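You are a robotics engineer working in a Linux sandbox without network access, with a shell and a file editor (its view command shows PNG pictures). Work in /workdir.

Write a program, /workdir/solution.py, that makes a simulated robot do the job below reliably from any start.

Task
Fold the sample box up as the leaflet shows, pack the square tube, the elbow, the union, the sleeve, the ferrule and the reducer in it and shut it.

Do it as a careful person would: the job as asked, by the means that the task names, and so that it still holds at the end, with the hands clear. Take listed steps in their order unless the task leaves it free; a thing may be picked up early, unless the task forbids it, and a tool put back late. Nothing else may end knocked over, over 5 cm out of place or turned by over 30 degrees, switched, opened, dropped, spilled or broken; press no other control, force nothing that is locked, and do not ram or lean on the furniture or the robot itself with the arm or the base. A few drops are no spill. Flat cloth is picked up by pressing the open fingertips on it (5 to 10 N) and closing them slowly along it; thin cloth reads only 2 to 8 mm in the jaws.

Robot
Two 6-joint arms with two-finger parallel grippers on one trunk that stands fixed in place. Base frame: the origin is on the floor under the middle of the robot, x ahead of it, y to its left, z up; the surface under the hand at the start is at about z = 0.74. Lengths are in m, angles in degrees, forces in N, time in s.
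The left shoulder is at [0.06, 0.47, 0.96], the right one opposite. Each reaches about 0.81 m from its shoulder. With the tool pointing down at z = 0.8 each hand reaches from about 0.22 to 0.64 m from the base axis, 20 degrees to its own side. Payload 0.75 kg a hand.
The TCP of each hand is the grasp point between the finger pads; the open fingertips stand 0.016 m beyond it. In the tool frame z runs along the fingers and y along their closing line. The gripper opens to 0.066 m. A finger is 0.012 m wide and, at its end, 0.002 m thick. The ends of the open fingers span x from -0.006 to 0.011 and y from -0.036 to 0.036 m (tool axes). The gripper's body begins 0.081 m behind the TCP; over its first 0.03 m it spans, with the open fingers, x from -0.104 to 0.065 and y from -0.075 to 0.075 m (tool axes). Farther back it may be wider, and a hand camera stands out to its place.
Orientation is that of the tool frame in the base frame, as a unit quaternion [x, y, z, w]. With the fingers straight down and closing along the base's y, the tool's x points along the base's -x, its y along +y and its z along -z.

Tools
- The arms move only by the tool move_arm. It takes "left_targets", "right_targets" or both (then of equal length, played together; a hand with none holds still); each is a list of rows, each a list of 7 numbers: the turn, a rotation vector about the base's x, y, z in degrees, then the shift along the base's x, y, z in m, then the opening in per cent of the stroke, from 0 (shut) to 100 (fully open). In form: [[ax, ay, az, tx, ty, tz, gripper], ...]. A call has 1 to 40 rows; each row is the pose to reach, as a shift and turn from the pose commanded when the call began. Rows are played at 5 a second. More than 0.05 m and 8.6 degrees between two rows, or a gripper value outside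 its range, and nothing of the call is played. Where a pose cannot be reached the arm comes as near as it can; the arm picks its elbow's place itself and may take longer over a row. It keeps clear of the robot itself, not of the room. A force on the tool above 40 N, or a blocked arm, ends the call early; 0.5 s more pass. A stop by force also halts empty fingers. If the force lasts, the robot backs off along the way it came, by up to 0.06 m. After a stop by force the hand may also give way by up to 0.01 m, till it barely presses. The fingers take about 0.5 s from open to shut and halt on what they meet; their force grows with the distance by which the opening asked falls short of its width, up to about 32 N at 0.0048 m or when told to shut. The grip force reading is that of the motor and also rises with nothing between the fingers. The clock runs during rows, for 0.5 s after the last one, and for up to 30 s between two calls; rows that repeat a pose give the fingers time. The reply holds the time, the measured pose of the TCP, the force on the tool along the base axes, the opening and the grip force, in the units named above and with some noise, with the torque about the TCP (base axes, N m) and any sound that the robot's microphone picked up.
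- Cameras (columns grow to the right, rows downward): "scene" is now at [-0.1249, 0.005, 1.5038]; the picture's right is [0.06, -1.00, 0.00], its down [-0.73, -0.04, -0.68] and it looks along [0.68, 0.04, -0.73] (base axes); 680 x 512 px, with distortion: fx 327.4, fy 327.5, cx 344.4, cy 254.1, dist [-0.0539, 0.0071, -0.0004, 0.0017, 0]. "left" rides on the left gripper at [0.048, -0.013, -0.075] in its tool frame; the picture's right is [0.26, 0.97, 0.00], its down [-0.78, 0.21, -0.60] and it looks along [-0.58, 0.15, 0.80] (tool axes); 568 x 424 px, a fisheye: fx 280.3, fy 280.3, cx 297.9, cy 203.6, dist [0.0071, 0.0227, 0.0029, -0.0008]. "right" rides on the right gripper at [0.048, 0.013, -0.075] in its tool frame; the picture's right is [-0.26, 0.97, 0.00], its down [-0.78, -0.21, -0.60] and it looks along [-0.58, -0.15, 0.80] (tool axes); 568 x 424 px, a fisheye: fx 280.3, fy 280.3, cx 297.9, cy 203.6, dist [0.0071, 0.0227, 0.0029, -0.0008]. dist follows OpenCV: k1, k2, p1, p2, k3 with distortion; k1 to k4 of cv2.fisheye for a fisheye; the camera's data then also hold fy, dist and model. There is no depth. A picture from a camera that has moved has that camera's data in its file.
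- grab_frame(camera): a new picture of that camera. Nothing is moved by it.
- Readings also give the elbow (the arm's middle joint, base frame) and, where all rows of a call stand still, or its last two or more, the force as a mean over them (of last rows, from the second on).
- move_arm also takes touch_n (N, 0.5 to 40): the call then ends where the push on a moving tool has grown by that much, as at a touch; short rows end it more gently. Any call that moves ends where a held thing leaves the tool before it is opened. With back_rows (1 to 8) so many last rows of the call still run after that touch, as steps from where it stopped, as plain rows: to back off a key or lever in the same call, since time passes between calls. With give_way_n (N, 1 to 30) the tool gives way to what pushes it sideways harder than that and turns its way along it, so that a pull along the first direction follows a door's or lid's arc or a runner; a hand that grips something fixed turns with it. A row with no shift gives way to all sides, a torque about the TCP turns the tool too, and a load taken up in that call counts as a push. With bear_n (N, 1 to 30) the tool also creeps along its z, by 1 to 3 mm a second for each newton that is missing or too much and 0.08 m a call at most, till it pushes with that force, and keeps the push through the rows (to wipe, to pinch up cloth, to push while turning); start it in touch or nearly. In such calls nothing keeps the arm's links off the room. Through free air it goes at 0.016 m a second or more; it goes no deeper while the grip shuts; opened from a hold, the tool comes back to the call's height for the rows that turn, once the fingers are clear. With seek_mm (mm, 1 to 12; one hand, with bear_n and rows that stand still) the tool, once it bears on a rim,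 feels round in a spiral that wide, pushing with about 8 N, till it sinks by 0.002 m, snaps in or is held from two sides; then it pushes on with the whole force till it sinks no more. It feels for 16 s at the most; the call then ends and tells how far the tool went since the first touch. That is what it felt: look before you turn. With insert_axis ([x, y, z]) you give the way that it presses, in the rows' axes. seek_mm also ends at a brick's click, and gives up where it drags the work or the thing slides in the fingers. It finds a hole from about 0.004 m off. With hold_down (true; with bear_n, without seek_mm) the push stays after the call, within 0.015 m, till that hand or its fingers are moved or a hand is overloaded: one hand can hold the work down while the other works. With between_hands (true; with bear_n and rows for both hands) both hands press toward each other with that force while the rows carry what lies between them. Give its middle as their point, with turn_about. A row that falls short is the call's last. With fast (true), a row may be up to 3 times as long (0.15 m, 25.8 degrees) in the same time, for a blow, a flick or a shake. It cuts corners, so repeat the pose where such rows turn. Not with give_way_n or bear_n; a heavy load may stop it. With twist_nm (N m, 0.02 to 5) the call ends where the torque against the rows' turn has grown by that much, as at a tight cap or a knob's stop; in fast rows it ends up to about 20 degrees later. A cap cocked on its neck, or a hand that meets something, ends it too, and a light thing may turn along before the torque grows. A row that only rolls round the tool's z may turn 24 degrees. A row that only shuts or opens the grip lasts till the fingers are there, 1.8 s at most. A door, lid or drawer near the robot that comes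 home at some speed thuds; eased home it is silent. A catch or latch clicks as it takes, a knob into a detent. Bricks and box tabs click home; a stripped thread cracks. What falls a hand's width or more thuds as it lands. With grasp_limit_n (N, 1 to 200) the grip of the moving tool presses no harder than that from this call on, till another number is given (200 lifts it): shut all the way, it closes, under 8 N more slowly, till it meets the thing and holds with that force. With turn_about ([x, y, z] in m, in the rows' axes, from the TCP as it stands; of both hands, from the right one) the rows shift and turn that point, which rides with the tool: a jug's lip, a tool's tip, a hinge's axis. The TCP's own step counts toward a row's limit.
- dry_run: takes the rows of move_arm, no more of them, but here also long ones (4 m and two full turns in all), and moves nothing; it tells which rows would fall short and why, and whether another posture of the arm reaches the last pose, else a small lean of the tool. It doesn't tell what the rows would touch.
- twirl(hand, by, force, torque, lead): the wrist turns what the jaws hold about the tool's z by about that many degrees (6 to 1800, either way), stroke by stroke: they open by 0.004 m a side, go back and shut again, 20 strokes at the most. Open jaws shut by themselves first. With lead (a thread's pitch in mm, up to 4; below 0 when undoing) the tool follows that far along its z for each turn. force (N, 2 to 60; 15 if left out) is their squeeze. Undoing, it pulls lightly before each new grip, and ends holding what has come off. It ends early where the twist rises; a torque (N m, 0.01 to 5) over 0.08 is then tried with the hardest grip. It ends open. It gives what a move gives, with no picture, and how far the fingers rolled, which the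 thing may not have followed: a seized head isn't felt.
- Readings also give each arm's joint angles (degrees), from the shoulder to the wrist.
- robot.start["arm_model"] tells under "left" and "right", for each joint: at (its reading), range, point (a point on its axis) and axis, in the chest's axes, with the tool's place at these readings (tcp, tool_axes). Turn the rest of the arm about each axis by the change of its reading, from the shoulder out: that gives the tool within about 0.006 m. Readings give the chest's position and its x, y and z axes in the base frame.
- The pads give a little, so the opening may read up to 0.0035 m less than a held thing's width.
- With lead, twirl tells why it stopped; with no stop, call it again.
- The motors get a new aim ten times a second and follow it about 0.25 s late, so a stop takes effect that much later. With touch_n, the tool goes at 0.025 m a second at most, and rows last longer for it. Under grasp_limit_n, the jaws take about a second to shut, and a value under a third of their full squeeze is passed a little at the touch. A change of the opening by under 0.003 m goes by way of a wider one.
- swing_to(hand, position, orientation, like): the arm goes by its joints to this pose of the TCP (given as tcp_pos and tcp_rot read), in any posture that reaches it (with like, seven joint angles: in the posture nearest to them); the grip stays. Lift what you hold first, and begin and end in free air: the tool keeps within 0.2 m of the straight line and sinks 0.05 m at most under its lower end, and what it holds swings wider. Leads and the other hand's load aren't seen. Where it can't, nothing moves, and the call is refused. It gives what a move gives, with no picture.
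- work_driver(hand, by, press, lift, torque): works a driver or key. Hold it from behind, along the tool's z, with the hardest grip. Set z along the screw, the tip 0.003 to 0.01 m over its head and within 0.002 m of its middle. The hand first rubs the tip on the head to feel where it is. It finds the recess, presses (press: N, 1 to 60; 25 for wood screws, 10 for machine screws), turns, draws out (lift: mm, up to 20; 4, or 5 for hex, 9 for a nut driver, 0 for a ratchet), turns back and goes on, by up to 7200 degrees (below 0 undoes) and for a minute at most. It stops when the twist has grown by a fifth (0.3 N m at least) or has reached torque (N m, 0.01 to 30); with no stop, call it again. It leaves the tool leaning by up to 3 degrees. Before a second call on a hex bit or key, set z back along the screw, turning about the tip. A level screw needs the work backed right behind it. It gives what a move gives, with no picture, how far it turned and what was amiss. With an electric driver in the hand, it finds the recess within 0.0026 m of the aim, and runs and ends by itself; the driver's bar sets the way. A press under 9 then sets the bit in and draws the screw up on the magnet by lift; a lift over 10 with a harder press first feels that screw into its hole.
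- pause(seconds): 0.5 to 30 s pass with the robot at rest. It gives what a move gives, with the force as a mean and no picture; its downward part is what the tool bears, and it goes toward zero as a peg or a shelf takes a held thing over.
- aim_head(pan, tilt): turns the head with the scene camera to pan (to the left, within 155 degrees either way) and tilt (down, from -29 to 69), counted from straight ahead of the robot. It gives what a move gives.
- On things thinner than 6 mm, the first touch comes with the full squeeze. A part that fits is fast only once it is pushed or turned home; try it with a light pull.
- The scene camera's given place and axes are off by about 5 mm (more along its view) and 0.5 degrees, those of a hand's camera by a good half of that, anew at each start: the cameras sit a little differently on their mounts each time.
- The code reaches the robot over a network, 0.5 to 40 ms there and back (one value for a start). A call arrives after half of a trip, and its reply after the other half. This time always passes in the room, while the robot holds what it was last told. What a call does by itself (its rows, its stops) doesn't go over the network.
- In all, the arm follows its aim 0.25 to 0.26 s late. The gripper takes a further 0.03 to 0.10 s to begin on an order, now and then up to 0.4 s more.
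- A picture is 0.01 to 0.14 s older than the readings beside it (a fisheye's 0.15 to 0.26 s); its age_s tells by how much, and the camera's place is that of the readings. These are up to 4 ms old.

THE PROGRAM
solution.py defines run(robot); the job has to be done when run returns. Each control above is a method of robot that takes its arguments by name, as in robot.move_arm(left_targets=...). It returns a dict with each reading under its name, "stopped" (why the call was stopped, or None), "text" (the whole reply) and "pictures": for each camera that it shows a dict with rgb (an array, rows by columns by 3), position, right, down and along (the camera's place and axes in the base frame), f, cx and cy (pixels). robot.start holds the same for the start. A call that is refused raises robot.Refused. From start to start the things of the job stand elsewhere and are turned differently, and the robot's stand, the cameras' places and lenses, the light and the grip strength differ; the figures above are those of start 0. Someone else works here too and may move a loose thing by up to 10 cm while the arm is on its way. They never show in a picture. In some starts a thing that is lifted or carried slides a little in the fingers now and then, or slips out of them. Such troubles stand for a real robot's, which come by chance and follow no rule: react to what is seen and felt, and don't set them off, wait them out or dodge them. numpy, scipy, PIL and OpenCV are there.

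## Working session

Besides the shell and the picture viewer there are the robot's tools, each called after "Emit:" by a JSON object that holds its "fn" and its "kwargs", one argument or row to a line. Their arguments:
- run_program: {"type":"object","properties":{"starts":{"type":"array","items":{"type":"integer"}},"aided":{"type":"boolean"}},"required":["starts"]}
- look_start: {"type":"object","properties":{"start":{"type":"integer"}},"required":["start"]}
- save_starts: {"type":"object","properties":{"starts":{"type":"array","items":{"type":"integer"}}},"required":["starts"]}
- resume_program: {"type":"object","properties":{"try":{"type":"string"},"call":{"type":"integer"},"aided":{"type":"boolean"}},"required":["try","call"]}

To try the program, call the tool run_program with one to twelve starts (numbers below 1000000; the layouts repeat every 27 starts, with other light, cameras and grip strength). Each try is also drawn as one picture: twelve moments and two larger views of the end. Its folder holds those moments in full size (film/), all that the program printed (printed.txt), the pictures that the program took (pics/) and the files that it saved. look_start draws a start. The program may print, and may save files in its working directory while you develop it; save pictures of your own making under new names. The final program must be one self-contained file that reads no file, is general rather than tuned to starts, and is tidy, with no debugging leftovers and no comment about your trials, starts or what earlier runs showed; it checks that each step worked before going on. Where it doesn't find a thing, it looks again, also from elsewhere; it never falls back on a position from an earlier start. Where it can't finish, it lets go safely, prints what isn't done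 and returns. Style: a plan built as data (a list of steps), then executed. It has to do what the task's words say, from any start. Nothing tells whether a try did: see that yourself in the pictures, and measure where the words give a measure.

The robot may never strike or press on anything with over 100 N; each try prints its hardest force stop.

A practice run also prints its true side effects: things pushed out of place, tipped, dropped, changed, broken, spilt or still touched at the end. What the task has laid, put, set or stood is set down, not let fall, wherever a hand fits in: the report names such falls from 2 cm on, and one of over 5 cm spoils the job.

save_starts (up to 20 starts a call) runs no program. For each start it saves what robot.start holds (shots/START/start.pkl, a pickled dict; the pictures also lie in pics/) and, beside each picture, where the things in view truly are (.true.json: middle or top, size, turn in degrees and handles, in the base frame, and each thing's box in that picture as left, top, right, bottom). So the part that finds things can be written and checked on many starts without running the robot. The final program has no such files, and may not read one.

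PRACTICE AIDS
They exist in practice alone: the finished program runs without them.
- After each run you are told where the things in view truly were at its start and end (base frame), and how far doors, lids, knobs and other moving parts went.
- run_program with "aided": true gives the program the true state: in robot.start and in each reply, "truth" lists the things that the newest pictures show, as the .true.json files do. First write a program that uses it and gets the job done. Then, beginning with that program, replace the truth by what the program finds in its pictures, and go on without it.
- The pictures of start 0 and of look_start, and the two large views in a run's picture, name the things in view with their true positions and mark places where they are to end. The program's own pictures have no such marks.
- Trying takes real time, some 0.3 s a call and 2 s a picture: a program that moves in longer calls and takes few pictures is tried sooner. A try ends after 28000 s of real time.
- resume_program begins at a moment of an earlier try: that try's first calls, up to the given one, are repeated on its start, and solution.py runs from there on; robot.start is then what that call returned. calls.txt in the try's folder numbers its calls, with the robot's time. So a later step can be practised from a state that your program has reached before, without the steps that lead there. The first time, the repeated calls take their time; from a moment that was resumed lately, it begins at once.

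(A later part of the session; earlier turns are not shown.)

```bash
cd /workdir; sed -n 268,336p src/g_job.py; cat src/h_pack.py
```

```text
    def pry_edge(self, arc, last):
        """Rocks the hand over onto its other finger, pinches, and tells whether the edge comes along up to an angle."""
        self.feel(arc, [arc.rock(a, 0, 3.5, 12) for a in (-6, 0, 6)], Z)
        self.rig.squeeze = 10
        for a in np.linspace(6, last, round(last / 9)):
            self.feel(arc, [arc.rock(a, 0, 4, 13, 0.011)] * (1 + (a == 6)), Z)
            if arc.miss() @ arc.out < -0.007:
                return False
        return True

    def lift_edge(self, arc):
        """Bends a flat panel up till its edge stays off the table. A finger that rides over the edge bears down harder next."""
        rig, arm, first, down = self.rig, arc.arm, arc.hinge, 3
        self.travel(arm, raised(arc.rock(-6, 0.01).pose, 0.008), STROKE)
        for _ in range(6):
            before, met = arc.hinge, self.meet_edge(arc, down)
            felt, held = arc.hinge, met and self.pry_edge(arc, 25)
            if not met:
                arc.hinge, down = before + 0.003 * arc.out, min(down + 2, 8)
            elif not held:
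                arc.hinge = felt
            rig.move(arm, [Way(arm.goal), Way(raised(arm.goal, 0.004), STROKE), Way(raised(arc.rock(8, 0.01).pose, 0.006)),
                           Way(raised(arc.rock(-6, 0.01).pose, 0.005))], 0.06, rest=0)
            rig.squeeze = FULL_SQUEEZE
            if held:
                return
            if np.linalg.norm(arc.hinge - first) > 0.02:
                break
        raise Trouble("an edge could not be lifted off the table")

    def push_over(self, arc, now, angle, force, seconds):
        """Folds a raised panel from the angle that it has now so far over, and for so long, that it springs back to the one it needs."""
        first = np.clip(now - 25, 1, 50)
        if apart(arc.arm.goal, arc.way(first).pose)[0] > 0.07:
            self.travel(arc.arm, arc.way(first, arc.width + 0.01).pose, STROKE)
        under = arc.width - 0.012 * np.tan(np.radians(arc.tilts[0]))
        ways = [arc.way(first, arc.width + 0.01)]
        ways += [arc.way(first + more, under - less, press=3 * (now < 25)) for more, less in ((0, 0), (14, 0.001), (29, 0.005))]
        ways += [arc.way(a, turning=2) for a in np.linspace(first + 46, angle, 10)]
        self.rig.move(arc.arm, ways + [arc.way(angle, down=force)], 0.035, rest=2 + round(5 * seconds))
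        self.rig.move(arc.arm, [arc.way(a) for a in np.linspace(angle, springs_to(angle) - 20, 6)], 0.06)

    def fold_over(self, arc, now, angle, force=0.0, seconds=0.0):
        if now < 8:
            self.lift_edge(arc)
        self.push_over(arc, now, angle, force, seconds)
        self.stand_by(arc.arm)
        self.stand_by(self.rig.other(arc.arm))

    def fold_side(self, u):
        self.press(self.rear, -0.02 * u, 0.027, 0.045, 45)
        arc = Arc(self.front, self.at(0.101 * u, -0.055), self.toward(u, 0), 0.0543, 25)
        self.fold_over(arc, self.box.angles[self.named("side", u)], 166, 13, 2.0 if u == FAR else 1.6)

    def hold_wall(self, arm, u, v, z=0.034, slant=4):
        """Pinches the side wall or wing whose crease lies at u from above, and holds it slanted outward."""
        out = self.toward(np.sign(u), 0)
        place = self.at(u, v, z) + out * z * np.tan(np.radians(slant))
        pose = fingertip_at(place, jaws(arm, place, out, slant, 38), None, 0)
        self.travel(arm, pose, 0.034)
        self.rig.move(arm, [Way(pose, 0.008), Way(pose, 0), Way(pose, 0, -Z * 2)], rest=3)

    def fold_ear(self, u, v):
        """Sweeps an ear round with one finger and creases it against its side wall between both."""
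        arm, other = (self.front, self.rear) if v < 0 else (self.rear, self.front)
        name = self.named("front ear" if v < 0 else "back ear", u)
        self.hold_wall(other, 0.101 * u, 0.055 if v < 0 else -0.036)
        tilt = np.clip(least_lean(arm, self.at(0.135 * u, 0.1 * v)) - 10, 0, 10)
        axes, height, wall = jaws(arm, self.at(0, 0), self.toward(1, 0), -tilt, 27), 0.027, 0.103


# ---------------------------------------------------------------- moving the parts

# Where each part fits into the tray with room for the fingers: x and y from its middle, and the turn.
SLOTS = {"square tube": (-0.047, 0.02, 42), "elbow": (0.01, 0.015, 51), "union": (0.058, 0.019, 0),
         "sleeve": (0.01, -0.028, -86), "ferrule": (0.058, -0.03, 90), "reducer": (-0.046, -0.033, 90)}
CARRY = 0.085


def spread(xs, ys, yaws):
    """Poses on the table at every combination of x, y and turn."""
    poses = np.array([turn(Z, yaw) for yaw in yaws])[None, None].repeat(len(xs), 0).repeat(len(ys), 1)
    poses[..., 0, 3], poses[..., 1, 3], poses[..., 2, 3] = np.array(xs)[:, None, None], np.array(ys)[:, None], TABLE
    return poses.reshape(-1, 4, 4)


def strain(arm, tools):
    """What speaks against these tool poses: a turned wrist, a stretched or cramped arm, the robot's own base."""
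    wrist = tools[:, :3, 3] - 0.2 * tools[:, :3, 2] - arm.shoulder
    roll = np.abs(wrap(bearing(-tools[:, :2, 0].T) - bearing(wrist.T)))
    reach = np.linalg.norm(wrist[:, :2], axis=1) + 3.3 * np.minimum(wrist[:, 2], 0) ** 2
    nearest = (tools[:, 0, :3] @ hand_blocks(STROKE).reshape(-1, 3).T).min(1) + tools[:, 0, 3]
    return roll / 180 + 500 * np.maximum(reach - 0.572, 0) + 100 * ((roll > 160) | (reach > 0.596) | (reach < 0.17) | (nearest < 0.195))


class Packer(Job):
    """Finds the parts and moves them, out of the way or into the box."""

    def __init__(self, robot):
        super().__init__(robot)
        self.parts, self.packed, self.missed, self.held = {}, {}, [], None

    def survey(self):
        """Finds the parts that are not packed yet with the head camera. For those that it misses, the hands look from above."""
        def search(camera):
            return [(score + 0.1 * (name in self.parts and apart(pose, self.parts[name])[0] < 0.02)
                     - 0.25 * sum(other == name and apart(pose, at)[0] < 0.02 for other, at in self.missed), pose, name)
                    for score, pose, name in search_table(self.rig.look(camera), KINDS.keys() - self.packed.keys(), self.table)]

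        self.park()
        sights = search("scene")
        for x, y in ((self.box.pose[0, 3], 0), (0.4, 0.4), (0.58, 0.35), (0.52, 0.12)):
            for arm in self.rig.arms.values():
                if len(best_sights(sights, self.packed)) < len(KINDS):
                    self.overlook(arm, np.array([x, y * arm.sign or self.box.pose[1, 3], TABLE]))
                    sights += search(arm.side)
        found = best_sights(sights, self.packed)
        self.parts |= found
        if len(found) < len(KINDS):
            raise Trouble("not found: " + ", ".join(name for name in KINDS if name not in found))

    def overlook(self, arm, place):
        """Takes a hand high over a place, where its camera looks down on it."""
        pose = frame(place + Z * 0.13, leaning(bearing(place - arm.shoulder), max(least_lean(arm, place), 15)))
        self.travel(arm, self.lifted(arm, pose, STROKE, 0.09), STROKE)
        self.rig.move(arm, [Way(arm.goal)])

    def in_box(self, name):
        return (np.abs(apply(inverse(self.box.pose), self.parts[name][:3, 3])[:2]) < (0.088, 0.062)).all()

    def in_the_way(self, points):
        """Which sets of points lie where the hands work, or where the flat box passes on its way there."""
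        first = self.square(0.38, 0.1)
        passed = [corners + 0.01 * Z for share in np.linspace(0, 1, 12)
                  for corners in Box(blend(self.box.pose, first, share), self.box.angles).corners().values()]
        x, y = points[..., 0], points[..., 1] * self.front.sign
        return ((x < 0.61) & (y > -0.36) & (y < 0.32)).any(-1) | (Ground(passed).room(points * (1, 1, 0) + Z * TABLE) < 0.025)

    def clear(self):
        """Sets those parts aside that are in the way of the folding, the ones that lie farthest out first."""
        for name in sorted(KINDS, key=lambda name: -abs(self.parts[name][1, 3])):
            if self.in_the_way(apply(self.parts[name], KINDS[name].points)):
                self.set_aside(name)

    def plan_move(self, name, places, costs, holds):
        """The cheapest way to move a part to one of some places: the arm, its grip, the part's turn in it and the place."""
        kind, pose = KINDS[name], self.parts[name]
        ground = Ground([piece for other, at in self.parts.items() if other != name for piece in KINDS[other].pieces(at)]
                        + list(self.box.corners().values()))

        def judge(arm, poses, hold, points, wanted):
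            cost = strain(arm, poses @ hold)
            near = poses[cost < 100]
            room = ground.room(points @ near[:, :3, :3].transpose(0, 2, 1) + near[:, None, :3, 3])
            cost[cost < 100] += 1000 * np.maximum(wanted - room, 0) + 15 * (room == 0)
            return cost

        best = (100, None)
        for (lean, tilt), grip, arm in product(holds, kind.grips, self.rig.arms.values()):
            hold = grip.pose @ fingertip_at(Z * kind.height, rot(X * np.radians(tilt)) @ leaning(0, lean), None, 0)
            turns = list(product(range(0, 360, kind.period or 15), grip.skews if len(holds) > 3 else (0,)))
            picks = np.array([pose @ turn(Z, sum(turned)) for turned in turns])
            taking = (judge(arm, picks, hold, apply(hold, hand_skin(kind.opening(0.02))), 0.006)
                      + np.abs(turns)[:, 1] / 4 + lean / 4 + abs(tilt) + grip.cost)
            if lean in grip.leans and taking.min() + costs.min() < best[0]:
                leaving = costs + judge(arm, places, hold, np.vstack([kind.points[::2], apply(hold, hand_skin(kind.opening(0.008)))]), 0.005)
                if taking.min() + leaving.min() < best[0]:
                    best = (taking.min() + leaving.min(), (arm, hold, turns[taking.argmin()], places[leaving.argmin()]))
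        return best[1]

    def sight(self, arm, name, distance, least=SURE):
        """Measures a part with the camera of the hand that is over it. Tells how far it lies from where it was thought to."""
        kind, before = KINDS[name], self.parts[name]
        score, pose = refine_part(self.rig.look(arm.side), kind, before, distance)
        if score + 0.15 * (apart(before, pose)[0] < 0.01) < least:
            self.missed.append((name, before))
            raise Trouble(f"the {name} is not where it should be")
        change = bearing((inverse(before) @ pose)[:3, 0])
        change = (change + kind.period / 2) % kind.period - kind.period / 2 if kind.period else 0
        self.parts[name] = frame(pose[:3, 3], (before @ turn(Z, change))[:3, :3])
        return apart(before, self.parts[name])

    def move_part(self, name, places, costs, holds):
        """Takes a close look at a part, grips it and sets it down in the best of some places. Tells whether it can."""
        rig, kind = self.rig, KINDS[name]
        for _ in range(3):
            move = self.plan_move(name, places, costs, holds)
            if move is None:
                return False
            arm, hold, turned, place = move
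            self.travel(arm, raised(self.parts[name] @ turn(Z, sum(turned)) @ hold @ frame(-Z * 0.04), 0.025), STROKE, 0.06)
            distance, angle = self.sight(arm, name, 0.05)
            if distance < 0.012 and angle < 15:
                break
        grip, gap = self.parts[name] @ turn(Z, sum(turned)) @ hold, STROKE if turned[1] else kind.opening(0.02)
        rig.move(arm, [Way(raised(grip, 0.035), gap), Way(grip, gap)], 0.05)
        self.held = name, arm, grip
        rig.move(arm, [Way(grip, kind.width + 0.004), Way(grip, 0)], rest=3)
        self.check_hold()
        above = raised(place @ hold, CARRY - 0.01)
        self.travel(arm, above, 0, CARRY, self.round_lid(arm, grip, above))
        self.check_hold()
        self.set_down(place @ hold)
        self.parts[name] = place
        self.sight(arm, name, 0.02, 0.45)
        return True

    def check_hold(self):
        name, arm, _ = self.held
        if arm.gap < 0.008:
            self.held = None
            raise Trouble(f"the {name} is not in the fingers")

    def set_down(self, pose):
        name, arm, _ = self.held
        self.rig.move(arm, [Way(raised(pose, 0.001))], 0.06, rest=2)
        self.rig.move(arm, [Way(arm.goal, min(max(arm.gap, KINDS[name].width) + 0.008, STROKE))], rest=3)
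        self.held = None
        self.rig.move(arm, [Way(raised(pose, CARRY - 0.01))], 0.08, rest=2)

    def let_go(self):
        """Puts a part that is in the fingers back where it was taken, and frees both hands from the box."""
        if self.held and self.held[1].gap > 0.008:
            _, arm, grip = self.held
            self.travel(arm, raised(grip, 0.05), 0, CARRY)
            self.set_down(grip)
        self.held = None
        self.release()

    def round_lid(self, arm, first, last):
        """Stops that lead a loaded hand round the far side of the raised lid."""
        if self.box.angles["back"] < 12 or apply(inverse(self.box.pose), first[:3, 3])[1] < 0.1 or apply(inverse(self.box.pose), last[:3, 3])[1] > 0.1:
            return []
        stops = [self.at(0.19, 0.3, CARRY), self.at(0.18, 0.1, CARRY)]
        return [frame(stop) @ turn(Z, bearing(stop - arm.shoulder) - bearing(last[:3, 3] - arm.shoulder)) @ frame(axes=last[:3, :3]) for stop in stops]

    def set_aside(self, name):
        """Moves a part to a free place beside the box, within easy reach."""
        near, (low, high) = self.parts[name][:3, 3], self.table[:, 1]
        places = spread(np.arange(max(0.3, self.table[0, 0] + 0.06), 0.6, 0.02), np.arange(low + 0.055, high - 0.055, 0.02), range(0, 360, 30))
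        places = places[(np.abs(places[:, 1, 3]) < 0.56) & (places[:, 1, 3] * near[1] > 0)]
        places = places[~self.in_the_way(1.2 * KINDS[name].points[::4] @ places[:, :3, :3].transpose(0, 2, 1) + places[:, None, :3, 3])]
        others = np.array([pose[:3, 3] for other, pose in self.parts.items() if other != name])
        costs = 200 * np.maximum(0.1 - cdist(places[:, :3, 3], others).min(1), 0) + 5 * np.linalg.norm(places[:, :3, 3] - near, axis=1)
        if not len(places) or not self.move_part(name, places, costs, [(lean, tilt) for tilt in (0, -8, 8) for lean in LEANS]):
            raise Trouble(f"the {name} cannot be set aside")

    def pack(self, name):
        """Sets a part into the tray, as near to its slot as there is room. One that lies too far off is fetched nearer first."""
        x, y, yaw = SLOTS[name]
        steps = np.arange(-40, 41) * 0.004
        places = spread(x + steps[np.abs(x + steps) < 0.072], y + steps[np.abs(y + steps) < 0.045], yaw + np.arange(0, 360, 15))
        outline = KINDS[name].points[:, :2] @ places[:, :2, :2].transpose(0, 2, 1) + places[:, None, :2, 3]
        places = places[(np.abs(outline) < (0.087, 0.057)).all((1, 2))]
        costs = (400 * np.hypot(places[:, 0, 3] - x, places[:, 1, 3] - y)
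                 + np.abs(wrap((bearing(places[:, :2, 0].T) - yaw) * (1 if name == "elbow" else 2))) / 40)
        places = frame(self.box.pose[:3, 3] - Z * (TABLE - CARD / 2)) @ turn(Z, bearing(self.toward(1, 0))) @ places
        for _ in range(2):
            if self.in_box(name) or self.move_part(name, places, costs, [(lean, 0) for lean in LEANS[:3]]):
                self.packed[name] = self.parts[name]
                return
            self.set_aside(name)
        raise Trouble(f"the {name} cannot be set into the box")
```

```bash
cd /workdir; cat src/d_rig.py; ls runs/098_start2007; cat runs/098_start2007/log.txt | cut -c1-260 | tail -70; cat exp/full2.py
```

```text
# ---------------------------------------------------------------- the robot

class Way:
    """A way point of one hand: tool pose, finger gap (None keeps it) and the force that it is to press with."""

    def __init__(self, pose, gap=None, push=(0, 0, 0)):
        self.pose, self.gap, self.push = pose, gap, np.array(push, float)


class Rig:
    """Moves the calibrated arms and takes pictures."""

    def __init__(self, robot):
        self.robot = robot
        self.arms = {side: Arm(robot.start, side) for side in ("left", "right")}
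        self.scene_error, self.casts = np.eye(4), {}
        self.clicks, self.squeeze = 0, FULL_SQUEEZE

    def note(self, reply):
        for arm in self.arms.values():
            arm.read(reply)
        self.clicks += str(reply.get("heard")).count("click")
        return reply

    def look(self, camera):
        picture = Picture(self.robot.grab_frame(camera=camera)["pictures"][camera])
        dark = picture.light < np.percentile(picture.light, 90) - 0.95
        dark &= picture.warmth < np.median(picture.warmth[dark]) + 0.3
        if camera == "scene":
            picture.pose = self.scene_error @ picture.pose
        else:
            arm = self.arms[camera]
            picture.pose, picture.q = arm.pose @ arm.mount, arm.q
        if camera not in self.casts:
            self.casts[camera] = picture.table_cast()
        picture.cast = self.casts[camera]
        picture.hidden = cv2.dilate(cv2.morphologyEx(dark.astype(np.float32), cv2.MORPH_OPEN, np.ones((4, 4))), np.ones((5, 5)))
        return picture

    def command(self, arm, order, q):
        """Commands a pose outright, and tells whether the move ran to its end."""
        reply = self.note(self.robot.swing_to(hand=arm.side, position=order[:3, 3].tolist(),
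                                              orientation=Rotation.from_matrix(order[:3, :3]).as_quat().tolist(),
                                              like=np.degrees(np.insert(q, 2, 0)).tolist()))
        arm.order, arm.lost = order, False
        return not reply["stopped"]

    def lose(self):
        """Rows only tell changes, and a stop leaves it in doubt what they start from: both arms are lost till they swing."""
        for arm in self.arms.values():
            arm.order, arm.lost = arm.reading.copy(), True

    def halt(self, reason):
        self.lose()
        for arm in self.arms.values():
            arm.goal, arm.aim, arm.push = arm.pose, arm.q, np.zeros(3)
        raise Trouble(reason)

    def swing(self, arm, q):
        arm.way = np.sign(q - arm.q)
        if not self.command(arm, arm.chain(q)[0], q):
            self.halt("a swing was stopped")
        arm.goal, arm.aim, arm.push = arm.pose, arm.q, np.zeros(3)

    def trace(self, arm, ways, speed, after=None):
        """Rows (joint readings, gap, push) along straight lines through the way points, from here or after a row."""
        rows, q = [], after[0] if after else arm.q
        last = Way(arm.true_pose(q), *after[1:]) if after else Way(arm.goal, arm.opening, arm.push)
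        for way in ways:
            way = Way(way.pose, last.gap if way.gap is None else way.gap, way.push)
            distance, angle = apart(last.pose, way.pose)
            count = int(max(distance / (0.2 * speed), angle / min(6.0, 80 * speed), abs(way.gap - last.gap) / 0.025) + 0.999) or 1
            for share in np.arange(1, count + 1) / count:
                q, error = arm.solve(blend(last.pose, way.pose, share), q)
                if error > 0.002:
                    raise Trouble(f"the {arm.side} hand cannot reach {way.pose[:3, 3].round(3)}")
                rows.append((q, last.gap + share * (way.gap - last.gap), last.push + share * (way.push - last.push)))
            last = way
        return rows

    def other(self, arm):
        return self.arms["left" if arm.side == "right" else "right"]

    def room(self, arm, rows):
        """How near the hand comes to the other one along these rows."""
        other = self.other(arm)
        return min(hand_distance(apply(arm.true_pose(q), hand_points(gap)), other.goal, other.opening) for q, gap, _ in rows)

    def play(self, tracks, rest=1):
        """Plays rows for one or both arms together; the shorter track waits at its end."""
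        if len(tracks) == 1 and any(not arm.lost and self.room(arm, rows[1:] or rows) <= 0 for arm, rows in tracks.items()):
            raise Trouble("the hands would meet")
        length = max(len(rows) for rows in tracks.values()) + rest
        orders = [{arm: (arm.order, arm.opening) for arm in self.arms.values()} for _ in range(length)]
        for arm, rows in tracks.items():
            rows = rows + rows[-1:] * (length - len(rows))
            for order, pose, row in zip(orders, arm.orders([row[0] for row in rows], [row[2] for row in rows]), rows):
                order[arm] = (pose, row[1])
        while orders:
            orders = orders[self.send(orders):]
        for arm, rows in tracks.items():
            arm.goal, arm.push = arm.true_pose(rows[-1][0]), rows[-1][2]

    def send(self, orders):
        """Makes one call of as many orders as fit into it, and tells how many of them are done."""
        steps, last = [], {arm: arm.order for arm in self.arms.values()}
        for index, order in enumerate(orders):
            spans = [apart(last[arm], pose) for arm, (pose, _) in order.items()]
            count = int(max(max(distance / 0.048, angle / 8.3) for distance, angle in spans)) + 1
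            steps += [(index + part // count, {arm: (blend(last[arm], pose, part / count), gap) for arm, (pose, gap) in order.items()})
                      for part in range(1, count + 1)]
            last = {arm: pose for arm, (pose, _) in order.items()}
        steps = steps[:40]
        reply = self.note(self.robot.move_arm(grasp_limit_n=self.squeeze, **{arm.side + "_targets": [
            [*np.degrees(rotvec(step[arm][0][:3, :3] @ arm.order[:3, :3].T)).tolist(),
             *(step[arm][0][:3, 3] - arm.order[:3, 3]).tolist(), float(np.clip(step[arm][1] / STROKE, 0, 1) * 100)]
            for _, step in steps] for arm in last}))
        stop, row = str(reply["stopped"]), re.search(r"row (\d+)", str(reply["stopped"]))
        done, step = steps[min(int(row[1]), len(steps)) - 1 if row else -1]
        for arm in last:
            arm.order, arm.opening = step[arm]
        if "left the tool" in stop:
            self.take_up()
        elif reply["stopped"] or "out of reach" in reply["text"]:
            self.halt(stop if reply["stopped"] else "a pose was out of reach")
        return done

    def take_up(self):
        """Commands the poses again at which a harmless stop came. Where that is refused, the arm goes on from where it stands."""
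        orders = sorted(((arm, arm.order) for arm in self.arms.values()), key=lambda pair: -np.linalg.norm(pair[0].push))
        self.lose()
        for arm, order in orders * 3:
            with suppress(self.robot.Refused):
                if arm.lost and not self.command(arm, order, arm.q):
                    self.lose()

    def move(self, arm, ways, speed=0.06, rest=1):
        self.play({arm: self.trace(arm, ways, speed)}, rest)

    def steer(self, arm, ways, speed=0.04, most=7.0):
        """Takes way points one call at a time, each time pushing harder against what held the hand off the last one."""
        extra = np.zeros(3)
        for way in ways:
            self.move(arm, [Way(way.pose, way.gap, way.push + extra)], speed)
            reach = arm.jacobian(arm.q)[1][:3]
            extra += 0.7 * np.linalg.solve(reach / STIFFNESS @ reach.T, (arm.goal - arm.pose)[:3, 3])
            extra *= min(1, most / np.linalg.norm(extra))

    def glide(self, arm, q, gap=None, first=None):
        """Rows that take the joints straight to a posture."""
        gap, first = arm.opening if gap is None else gap, arm.q if first is None else first
        count = int(max(np.abs(q - first).max() / 0.16, apart(arm.true_pose(first), arm.true_pose(q))[0] / 0.03)) + 1
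        return [(first + (q - first) * share, gap, np.zeros(3)) for share in np.arange(1, count + 1) / count]

    def posture(self, arm, pose, near=None):
        found, near = arm.postures(pose), arm.q if near is None else near
        if not found:
            raise Trouble(f"the {arm.side} hand cannot reach {pose[:3, 3].round(3)}")
        return min(found, key=lambda q: np.abs(q - near)[3:].sum() + 0.5 * abs(q[3]))
calls.txt
feel.txt
film
film.png
log.txt
part031.pkl
part038.pkl
part040.pkl
part047.pkl
part049.pkl
part056.pkl
part443.pkl
part450.pkl
part452.pkl
part459.pkl
part461.pkl
part468.pkl
part470.pkl
part480.pkl
part482.pkl
part489.pkl
part491.pkl
part498.pkl
part524.pkl
part535.pkl
pics
printed.txt
s0_27.pkl
s10_231.pkl
s11_287.pkl
s12_339.pkl
s13_381.pkl
s14_407.pkl
s15_439.pkl
s16_441.pkl
s17_450.pkl
s18_459.pkl
s19_468.pkl
s1_29.pkl
s20_480.pkl
s21_489.pkl
s2_56.pkl
s3_109.pkl
s4_150.pkl
s5_167.pkl
s6_177.pkl
s7_187.pkl
s8_197.pkl
s9_221.pkl
solution.py
view062.pkl
view068.pkl
view074.pkl
view080.pkl
view109.pkl
view115.pkl
view121.pkl
view150.pkl
view156.pkl
view167.pkl
view177.pkl
view187.pkl
view197.pkl
view210.pkl
view221.pkl
view231.pkl
view236.pkl
view287.pkl
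view293.pkl
view339.pkl
view345.pkl
view351.pkl
view381.pkl
view395.pkl
view407.pkl
view413.pkl
view419.pkl
view430.pkl
view439.pkl
view502.pkl
view517.pkl
view528.pkl
0 27 
1 29 <29 squ 0.74 e6 elb 1.14 e8 uni 1.17 e4 sle 1.20 e5 fer 1.15 e8 red 1.54 e4>
2 56 (31 sle 1.25 d1 e5) g31 g31 (38 sle 1.25 d1 e5) (40 red 1.44 d0 e5) g40 g40 (47 red 1.55 d3 e5) (49 squ 0.92 d3 e3) g19 g19 (56 squ 0.91 d0 e3)
3 109 S [62 0.87 moved 6 7] S [68 0.90] S [74 0.87] S [80 0.88] L L [109 0.92 Lside 90 Lfe -37 Lbe -40]
4 150 S [115 0.90 Lfe -37/-36] S [121 0.89] L L [150 0.92 Rside 89 Rfe -30/-29 Rbe -34/-35]
5 167 S [156 0.88] [167 0.90 Lfe 91]
6 177 [177 0.89 Rfe 92/91 Rbe -27/-25]
7 187 [187 0.89 Lbe 90]
8 197 [197 0.90 Rbe 88/90]
9 221 [210 0.90 front 14/15] [221 0.88 front 7/7 top 51/54]
10 231 [231 0.89 top 81/85]
  [247 move_arm] stopped in row 2 (left hand): the held thing left the tool
11 287 [236 0.83 Rside 86/86 Lside 85/85 Lfe 92/90 Lbe 90/91] REFUSED rocks 7 clicks 0 [287 0.87 front 90/88 top 66/82 inner 85/66]
12 339 S [293 0.81] L L L L [339 0.89 moved 13 8 Lwing 92/92]
13 381 S [345 0.81] S [351 0.83] L L [381 0.90 Rwing 93/93]
14 407 [395 0.89 flap 15/18] [407 0.87 flap 52/56]
15 439 S [413 0.76] S [419 0.78] [430 0.84 inner 74/100 back 19 lid -1/-1] [439 0.87 back 33 lid 4/5]
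16 441 <441 squ 0.81 e5 elb 1.24 e7 uni 1.32 e4 sle 1.23 e5 fer 1.25 e8 red 1.71 e5>
17 450 (443 squ 0.96 d2 e4) g19 g19 (450 squ 1.20 d3 e3)
18 459 (452 elb 1.39 d1 e7) g23 g23 (459 elb 0.96 d2 e6)
19 468 (461 uni 1.45 d2 e2) g34 g34 (468 uni 0.74 d2 e4)
20 480 (470 sle 1.20 d2 e5) g32 g32 (480 sle 0.82 d2 e2)
21 489 (482 fer 1.22 d1 e8) g24 g24 (489 fer 0.76 d2 e2)
22 498 (491 red 1.50 d1 e4) g41 g41 (498 red 0.27 d13 e23 tilt41)
22 513 [502 0.88] <513 red 0.75 e350 tilt41>
22 524 [517 0.87] <522 red 0.68 e318 tilt41> (524 red -0.06 d44 e355 tilt41)
22 535 [528 0.86] <533 red 0.67 e282 tilt41> (535 red -0.04 d56 e231 tilt41)
 535 
 536 
def run(robot):
    spy=Spy(robot); job=Packer(spy); watch(job.rig)
    MUTE.update('l r Rbe Lbe Rfe Lfe Rside Lside'.split())
    mode=int(os.getcwd().rstrip('/').split('start')[-1])%3 if 'start' in os.getcwd() else int(robot.start['left_tcp_pos'][0]*1e4)%3
    print('mode',mode)
    shove=Job.shove
    def logged(job,target,height): LOG.append('S'); shove(job,target,height)
    Job.shove=logged
    if mode==0:
        take=Rig.take_up
        def take_up(rig):
            cmd=Rig.command
            def refuse(*a): raise rig.robot.Refused('test')
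            Rig.command=refuse
            try: take(rig)
            finally: Rig.command=cmd
            LOG.append('REFUSED')
        Rig.take_up=take_up
    if mode==1:
        ok=go(job,0,8)
        for i in (8,9,10,11):
            if ok:
                if i!=8 or 1:
                    try: job.slide(0.43,0.05)
                    except Trouble as t: print('displace',t)
                    LOG.append('DISPLACED')
                ok=go(job,i,i+1)
        if ok: go(job,12)
    else: go(job,tries=TRIES)
    carry_out(job, Step("let go", Packer.let_go))
    carry_out(job, Step("take the hands away", Job.park))
```

```bash
cd /workdir; cat /tmp/p1.py; python3 /tmp/p1.py runs/098_start2007/part498.pkl runs/098_start2007/part489.pkl; cat runs/098_start2007/printed.txt | cut -c1-300 | tail -40; sed -n 228,292p runs/098_start2007/calls.txt | cut -c1-200
```

```text
import sys,pickle,glob
exec(open('/workdir/tools/lib.py').read())
ims=[]
for f in sys.argv[1:]:
    d=pickle.load(open(f,'rb')); p=d['pic']; rgb=cv2.imdecode(np.frombuffer(p['png'],np.uint8),1)
    ims.append(rgb[::-1,::-1])
while len(ims)%2: ims.append(ims[0]*0)
Image.fromarray(np.vstack([np.hstack(ims[i:i+2]) for i in range(0,len(ims),2)])).save('/tmp/a.png')
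mode 0
pack the reducer: the reducer is not where it should be
pack the reducer: the reducer cannot be set aside
pack the reducer: the reducer is not where it should be
pack the reducer: the reducer is not where it should be
NOT DONE pack the reducer
228 426.8 s move_arm
229 426.8 s grab_frame
230 426.8 s grab_frame
231 426.9 s grab_frame
232 430.8 s move_arm
233 432.1 s move_arm
234 432.1 s grab_frame
235 432.2 s grab_frame
236 432.2 s grab_frame
237 438.1 s move_arm
238 440.1 s move_arm
239 442.6 s move_arm
240 446.6 s move_arm
241 450.6 s move_arm
242 451.9 s move_arm
243 453.6 s move_arm
244 454.8 s move_arm
245 455.9 s move_arm
246 457.0 s move_arm
247 458.3 s move_arm
248 459.3 s move_arm
249 461.0 s move_arm
250 462.3 s move_arm
251 463.4 s move_arm
252 464.8 s move_arm
253 466.5 s move_arm
254 467.4 s move_arm
255 468.6 s move_arm
256 469.7 s move_arm
257 471.4 s move_arm
258 472.9 s move_arm
259 473.8 s move_arm
260 475.4 s move_arm
261 477.1 s move_arm
262 478.9 s move_arm
263 480.1 s move_arm
264 481.2 s move_arm
265 482.9 s move_arm
266 483.9 s move_arm
267 484.8 s move_arm
268 486.1 s move_arm
269 487.9 s move_arm
270 488.8 s move_arm
271 489.9 s move_arm
272 491.1 s move_arm
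273 492.8 s move_arm
274 493.7 s move_arm
275 495.2 s move_arm
276 496.3 s move_arm
277 498.1 s move_arm
278 503.8 s move_arm
279 504.9 s move_arm
280 506.7 s move_arm
281 507.4 s swing_to
282 509.4 s move_arm
283 510.2 s swing_to
284 515.6 s move_arm
285 515.6 s grab_frame
286 515.7 s grab_frame
287 515.7 s grab_frame
288 520.9 s move_arm
289 522.1 s move_arm
290 525.6 s move_arm
291 525.6 s grab_frame
292 525.7 s grab_frame
```

View /workdir/runs/098_start2007/film.png

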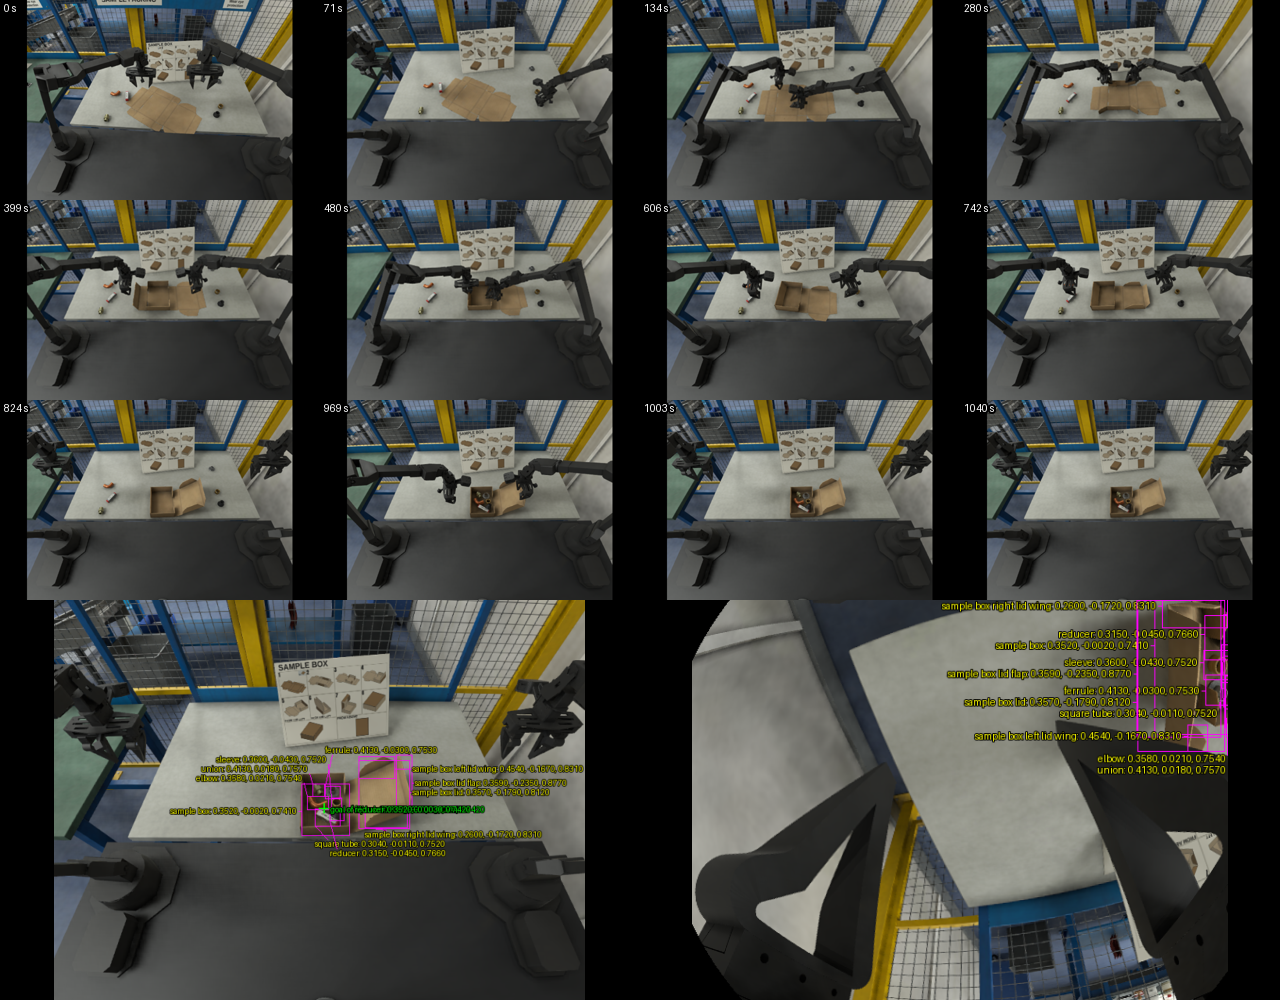

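View /tmp/a.png

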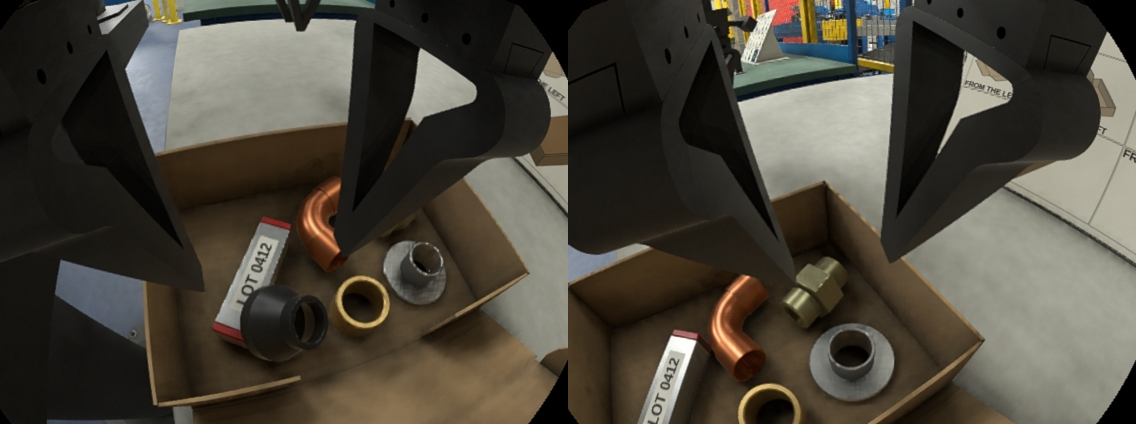

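```bash
cd /workdir; cat tools/dev.py | head -150; python3 /tmp/p1.py runs/098_start2007/part{450,459,468,480}.pkl
```

```text
# ---- development helpers
import pickle, os, sys, time
from PIL import Image, ImageDraw
np.set_printoptions(precision=1, suppress=True, linewidth=200)
class Spy:
    def __init__(s, robot):
        s.r = robot; s.start = robot.start; s.Refused = robot.Refused; s.n = 0; s.truth = {}; s.log = []; s.pics = []; s.t = 0
    def __getattr__(s, name):
        if name.startswith('__'): raise AttributeError(name)
        def call(**k):
            s.n += 1
            r = getattr(s.r, name)(**k)
            s.t = r.get('time', s.t)
            for t in r.get('truth', []) or []: s.truth[t['name'].replace('sample box ', '')] = dict(t, call=s.n)
            known = ('stops so far','time','left_','right_','chest','head pan','left joints allow','right joints allow')
            extra = [l for l in r['text'].splitlines() if not l.startswith(known)] if name != 'grab_frame' else []
            new={k:v for k,v in r.items() if k not in s.start and 'joints allow' not in k and 'stop' not in k and k not in ('truth','left_mean force','right_mean force','pictures','heard','taken')}
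            if new: print('   new',s.n,str(new)[:200])
            if extra or r['stopped']: print(f'  [{s.n} {name}]', ' '.join(extra).replace('; the commanded pose is now the measured one','').replace('(the readings are from after the stop)','')[:200],file=open('log.txt','a'))
            s.log.append((s.n, name, k, {a: b for a, b in r.items() if a not in ('pictures', 'text')}))
            return r
        return call
    def tr(s):
        b = s.truth.get('sample box', {})
        return f"box {b.get('centre')} {b.get('yaw')} t{b.get('tilt')} " + ' '.join(f"{n}={t['now']:.0f}" for n, t in sorted(s.truth.items()) if 'now' in t and t['call'] >= s.n - 3 and abs(t['now']) > .5)
def save(name, obj, spy):
    rig = obj if isinstance(obj, Rig) else obj.rig
    r = rig.robot; rig.robot = None
    def plain(o, top=False):
        if isinstance(o, np.ndarray): return o
        if isinstance(o, Arm) and not top: return ('__arm__', o.side)
        if isinstance(o, Rig): return ('__obj__', 'Rig', {k: {s: plain(a, True) for s, a in v.items()} if k == 'arms' else plain(v) for k, v in o.__dict__.items()})
        if type(o).__module__ == Rig.__module__ and not callable(o): return ('__obj__', type(o).__name__, {k: plain(v) for k, v in o.__dict__.items()})
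        if isinstance(o, dict): return {k: plain(v) for k, v in o.items()}
        if isinstance(o, list): return [plain(v) for v in o]
        return o
    pickle.dump((plain(obj), spy.n), open(f'{name}.pkl', 'wb')); rig.robot = r
def load(path, spy=None):
    def back(o):
        if isinstance(o, tuple) and len(o) == 3 and isinstance(o[0], str) and o[0] == '__obj__':
            x = object.__new__(globals()[{'Job':'Packer'}.get(o[1],o[1])]); x.__dict__.update({k: back(v) for k, v in o[2].items()}); return x
        if isinstance(o, dict): return {k: back(v) for k, v in o.items()}
        if isinstance(o, list): return [back(v) for v in o]
        return o
    o, n = pickle.load(open(path, 'rb')); o = back(o)
    (o if isinstance(o, Rig) else o.rig).robot = spy
    for k, v in o.__dict__.items():
        if isinstance(v, tuple) and len(v) == 2 and isinstance(v[0], str) and v[0] == '__arm__': o.__dict__[k] = o.rig.arms[v[1]]
    if spy: spy.n = n
    o.__dict__.setdefault('packed',{}); o.__dict__.setdefault('missed',[])
    (o if isinstance(o, Rig) else o.rig).__dict__.setdefault('clicks',0); (o if isinstance(o, Rig) else o.rig).__dict__.setdefault('squeeze',200); (o if isinstance(o, Rig) else o.rig).__dict__.setdefault('casts',{})
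    for a in (o if isinstance(o, Rig) else o.rig).arms.values(): a.__dict__.setdefault('lost',False); a.__dict__.setdefault('aim',a.q)
    if spy and os.path.basename(os.getcwd())!='workdir':
        rig=o if isinstance(o, Rig) else o.rig
        for a in rig.arms.values(): rig.command(a,a.order,a.q)
    return o
def overlay(pic, box, name, crop=None, scale=2):
    im = Image.fromarray(pic.rgb).resize((pic.rgb.shape[1] * scale, pic.rgb.shape[0] * scale), Image.BICUBIC); d = ImageDraw.Draw(im)
    if box is not None:
        m = match_edges(pic, box, 2); fr = np.array(list(box.frames().values()))[m[0]]
        for u, v in (pic.project(np.einsum('nij,nj->ni', fr[:, :3, :3], m[1]) + fr[:, :3, 3]) + .5) * scale - .5: d.ellipse([u - .7, v - .7, u + .7, v + .7], fill=(0, 255, 255))
    if pic.fisheye: im = im.rotate(180)
    elif box is not None:
        u, v = pic.project(apply(box.pose, [0, .04, .03])) * scale; im = im.crop((u - 150 * scale, v - 112 * scale, u + 150 * scale, v + 112 * scale))
    im.save(name)
def watch(rig):
    from scipy.spatial import cKDTree
    play=Rig.play
    def checked(self,tracks,rest=1,**k):
        for a,rows in tracks.items():
            o=[b for b in self.arms.values() if b is not a][0]; w=[]
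            q=np.degrees([r[0]+a.offsets for r in rows])
            P=[apply(a.true_pose(r[0]),hand_points(r[1])) for r in rows]
            if np.abs(q[:,4]).min()<10 or q[:,4].min()<0: w.append(f'q5 {q[:,4].min():.0f}..{q[:,4].max():.0f} q4 {q[:,3].min():.0f}..{q[:,3].max():.0f}')
            if o not in tracks:
                d=self.room(a,rows)
                if d<.012: w.append(f'hands {d:.3f}')
            P=np.vstack(P); d=np.hypot(np.maximum(P[:,0]-.17,0),np.maximum(P[:,2]-.83,0)).min()
            if d<.017: w.append(f'plate {d:.3f}')
            if w and not QUIET: print('   !',self.robot.n+1,a.side,w,[f.name for f in __import__('traceback').extract_stack()[-4:-1]])
        return play(self,tracks,rest,**k)
    Rig.play=checked
def short(n): return n.replace('right ','R').replace('left ','L').replace(' wall','').replace('wall ','').replace('lid ','').replace('front ear','fe').replace('back ear','be')
def mine(n): return short({'+':'right ','-':'left '}.get(n[-1],'')+n.rstrip('+-'))
def report(job,tag):
    spy=job.rig.robot; b=spy.truth.get('sample box',{}); T=job.box.pose
    tr={short(n):t['now'] for n,t in spy.truth.items() if 'now' in t and t['call']>=spy.n-2}
    s=' '.join(f"{mine(n)} {a:.0f}/{tr[mine(n)]:.0f}" if mine(n) in tr else f"{mine(n)} {a:.0f}" for n,a in job.box.angles.items() if (abs(a)>3 or abs(tr.get(mine(n),0))>3) and (mine(n) not in MUTE or abs(a-tr.get(mine(n),a))>6))
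    print(f"{spy.n} {tag}: box {T[0,3]*1000:.0f} {T[1,3]*1000:.0f} {bearing(T[:3,0]):.1f}"+(f" / {b['centre'][0]*1000:.0f} {b['centre'][1]*1000:.0f} {b['yaw']:.0f} t{b['tilt']}" if b else '')+' | '+s)
MUTE=set(); LEAST=[3]
def probe(job,tag,cams=('scene','left','right')):
    for c in cams: job.rig.look(c)
    spy=job.rig.robot; b=spy.truth.get('sample box',{})
    print(f"{spy.n} ~{tag}",*[round(c*1000) for c in b.get('centre',[])[:2]],b.get('yaw'),f"t{b.get('tilt')}",' '.join(f"{short(n)} {t['now']:.{int(LEAST[0]<1)}f}" for n,t in spy.truth.items() if 'now' in t and t['call']>spy.n-len(cams) and abs(t["now"])>LEAST[0] and short(n) not in MUTE),*[f"{a.side[0]} d{((a.pose-a.goal)[:3,3]*1000).round().astype(int).tolist()} F{a.force.round().astype(int).tolist()} g{a.gap*1000:.0f}" for a in job.rig.arms.values() if a.side[0] not in MUTE])
Job.probe=probe
LOG=[]; QUIET=[1]
def say(job,s): LOG.append(s)
KEEP={}
def seen(job,pics,box,share,folds):
    spy=job.rig.robot; tr={short(n):t['now'] for n,t in spy.truth.items() if 'now' in t and t['call']>spy.n-3}
    V=(dict(n=spy.n,pics=[pack_pic(p) for p in pics],guess=(job.box.pose,dict(job.box.angles)),fit=(box.pose,dict(box.angles)),truth={n:tr[mine(n)] for n in box.angles if mine(n) in tr},folds=folds,box=spy.truth.get('sample box'),hands=[(a.pose,a.gap) for a in job.rig.arms.values()]))
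    pickle.dump(V,open(f'view{spy.n:03d}.pkl','wb'))
    b=spy.truth.get('sample box'); T=box.pose; s=f'[{spy.n} {share:.2f}'
    if b and b['call']>spy.n-3:
        e=np.hypot(*(T[:2,3]-b['centre'][:2]))*1000; a=wrap(bearing(T[:3,0])-b['yaw'])
        if e>9 or abs(a)>2.5 or b['tilt']>1: s+=f' ERR {e:.0f}mm {a:.0f}deg t{b["tilt"]}'
    m=apart(T,job.box.pose)
    if m[0]>.015 or m[1]>5: s+=f' moved {m[0]*1000:.0f} {m[1]:.0f}'
    for n,a in box.angles.items():
        t=V['truth'].get(n)
        if n in folds or (t is not None and (abs(t-a)>7 and n not in ('top','inner') or abs(t-LAST.get(n,0))>8)): s+=f' {mine(n)} {a:.0f}'+(f'/{t:.0f}' if t is not None else '')
    LAST.update(V['truth']); LOG.append(s+']')
LAST={}
FIT=fit_creases
def fit_creases(pics,box,folds,spans):
    r=FIT(pics,box,folds,spans); KEEP.setdefault('fits',[]).append((pics,)+tuple(r)); return r
TRACK=Job.track
def track(job,folds=(),spans=(24,16,10,6,3,2)):
    KEEP['fits']=[]; old=job.box
    try: TRACK(job,folds,spans)
    finally:
        if KEEP['fits']:
            new=job.box; job.box=old; pics,box,share=max(KEEP['fits'],key=lambda f:f[2])
            seen(job,pics,box,share,dict(folds)); job.box=new
            if len(KEEP['fits'])>1: LOG.append('SEARCH')
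Job.track=track
ROCK=Arc.rock
def rock(arc,degrees,*a,**k):
    if degrees==8: LOG.append('L')
    return ROCK(arc,degrees,*a,**k)
Arc.rock=rock
SEAT=Job.seat_tabs
def seat(job,u):
    n=job.rig.robot.n; SEAT(job,u); LOG.append(f'rocks {(job.rig.robot.n-n)//4} clicks {job.rig.clicks}')
Job.seat_tabs=seat
def perr(job,n,pose):
    t=job.rig.robot.truth.get(n)
    if not t: return ''
    d=true_pose(n,t); per=KINDS[n].period; e=np.hypot(*(d-pose)[:2,3])*1000; a=(bearing((inverse(d)@pose)[:3,0])+per/2)%per-per/2 if per else 0
    return f'e{e:.0f}'+(f'/{a:.0f}' if abs(a)>6 else '')+(f' tilt{t["tilt"]:.0f}' if t['tilt']>8 else '')+(' old' if job.rig.robot.n-t['call']>3 else '')
def surveyed(job,sights):
    f=best_sights(sights,job.packed); LOG.append(f'<{job.rig.robot.n} '+' '.join(f"{n[:3]} {max([s for s,p,m in sights if m==n and (n not in f or p is f[n])]+[0]):.2f} "+(perr(job,n,f[n]) if n in f else 'MISS') for n in KINDS if n not in job.packed)+'>')
def sighted(job,n,pic,score,pose,before):
    spy=job.rig.robot; pickle.dump(dict(pic=pack_pic(pic),name=n,pose=pose,before=before,truth=dict(spy.truth),box=(job.box.pose,job.box.angles)),open(f'part{spy.n:03d}.pkl','wb'))
    LOG.append(f'({spy.n} {n[:3]} {score:.2f} d{apart(pose,before)[0]*1000:.0f} {perr(job,n,pose)})')
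BEST=best_sights
def best_sights(sights,packed):
    KEEP['sights']=sights; return BEST(sights,packed)
SURVEY=Packer.survey
```

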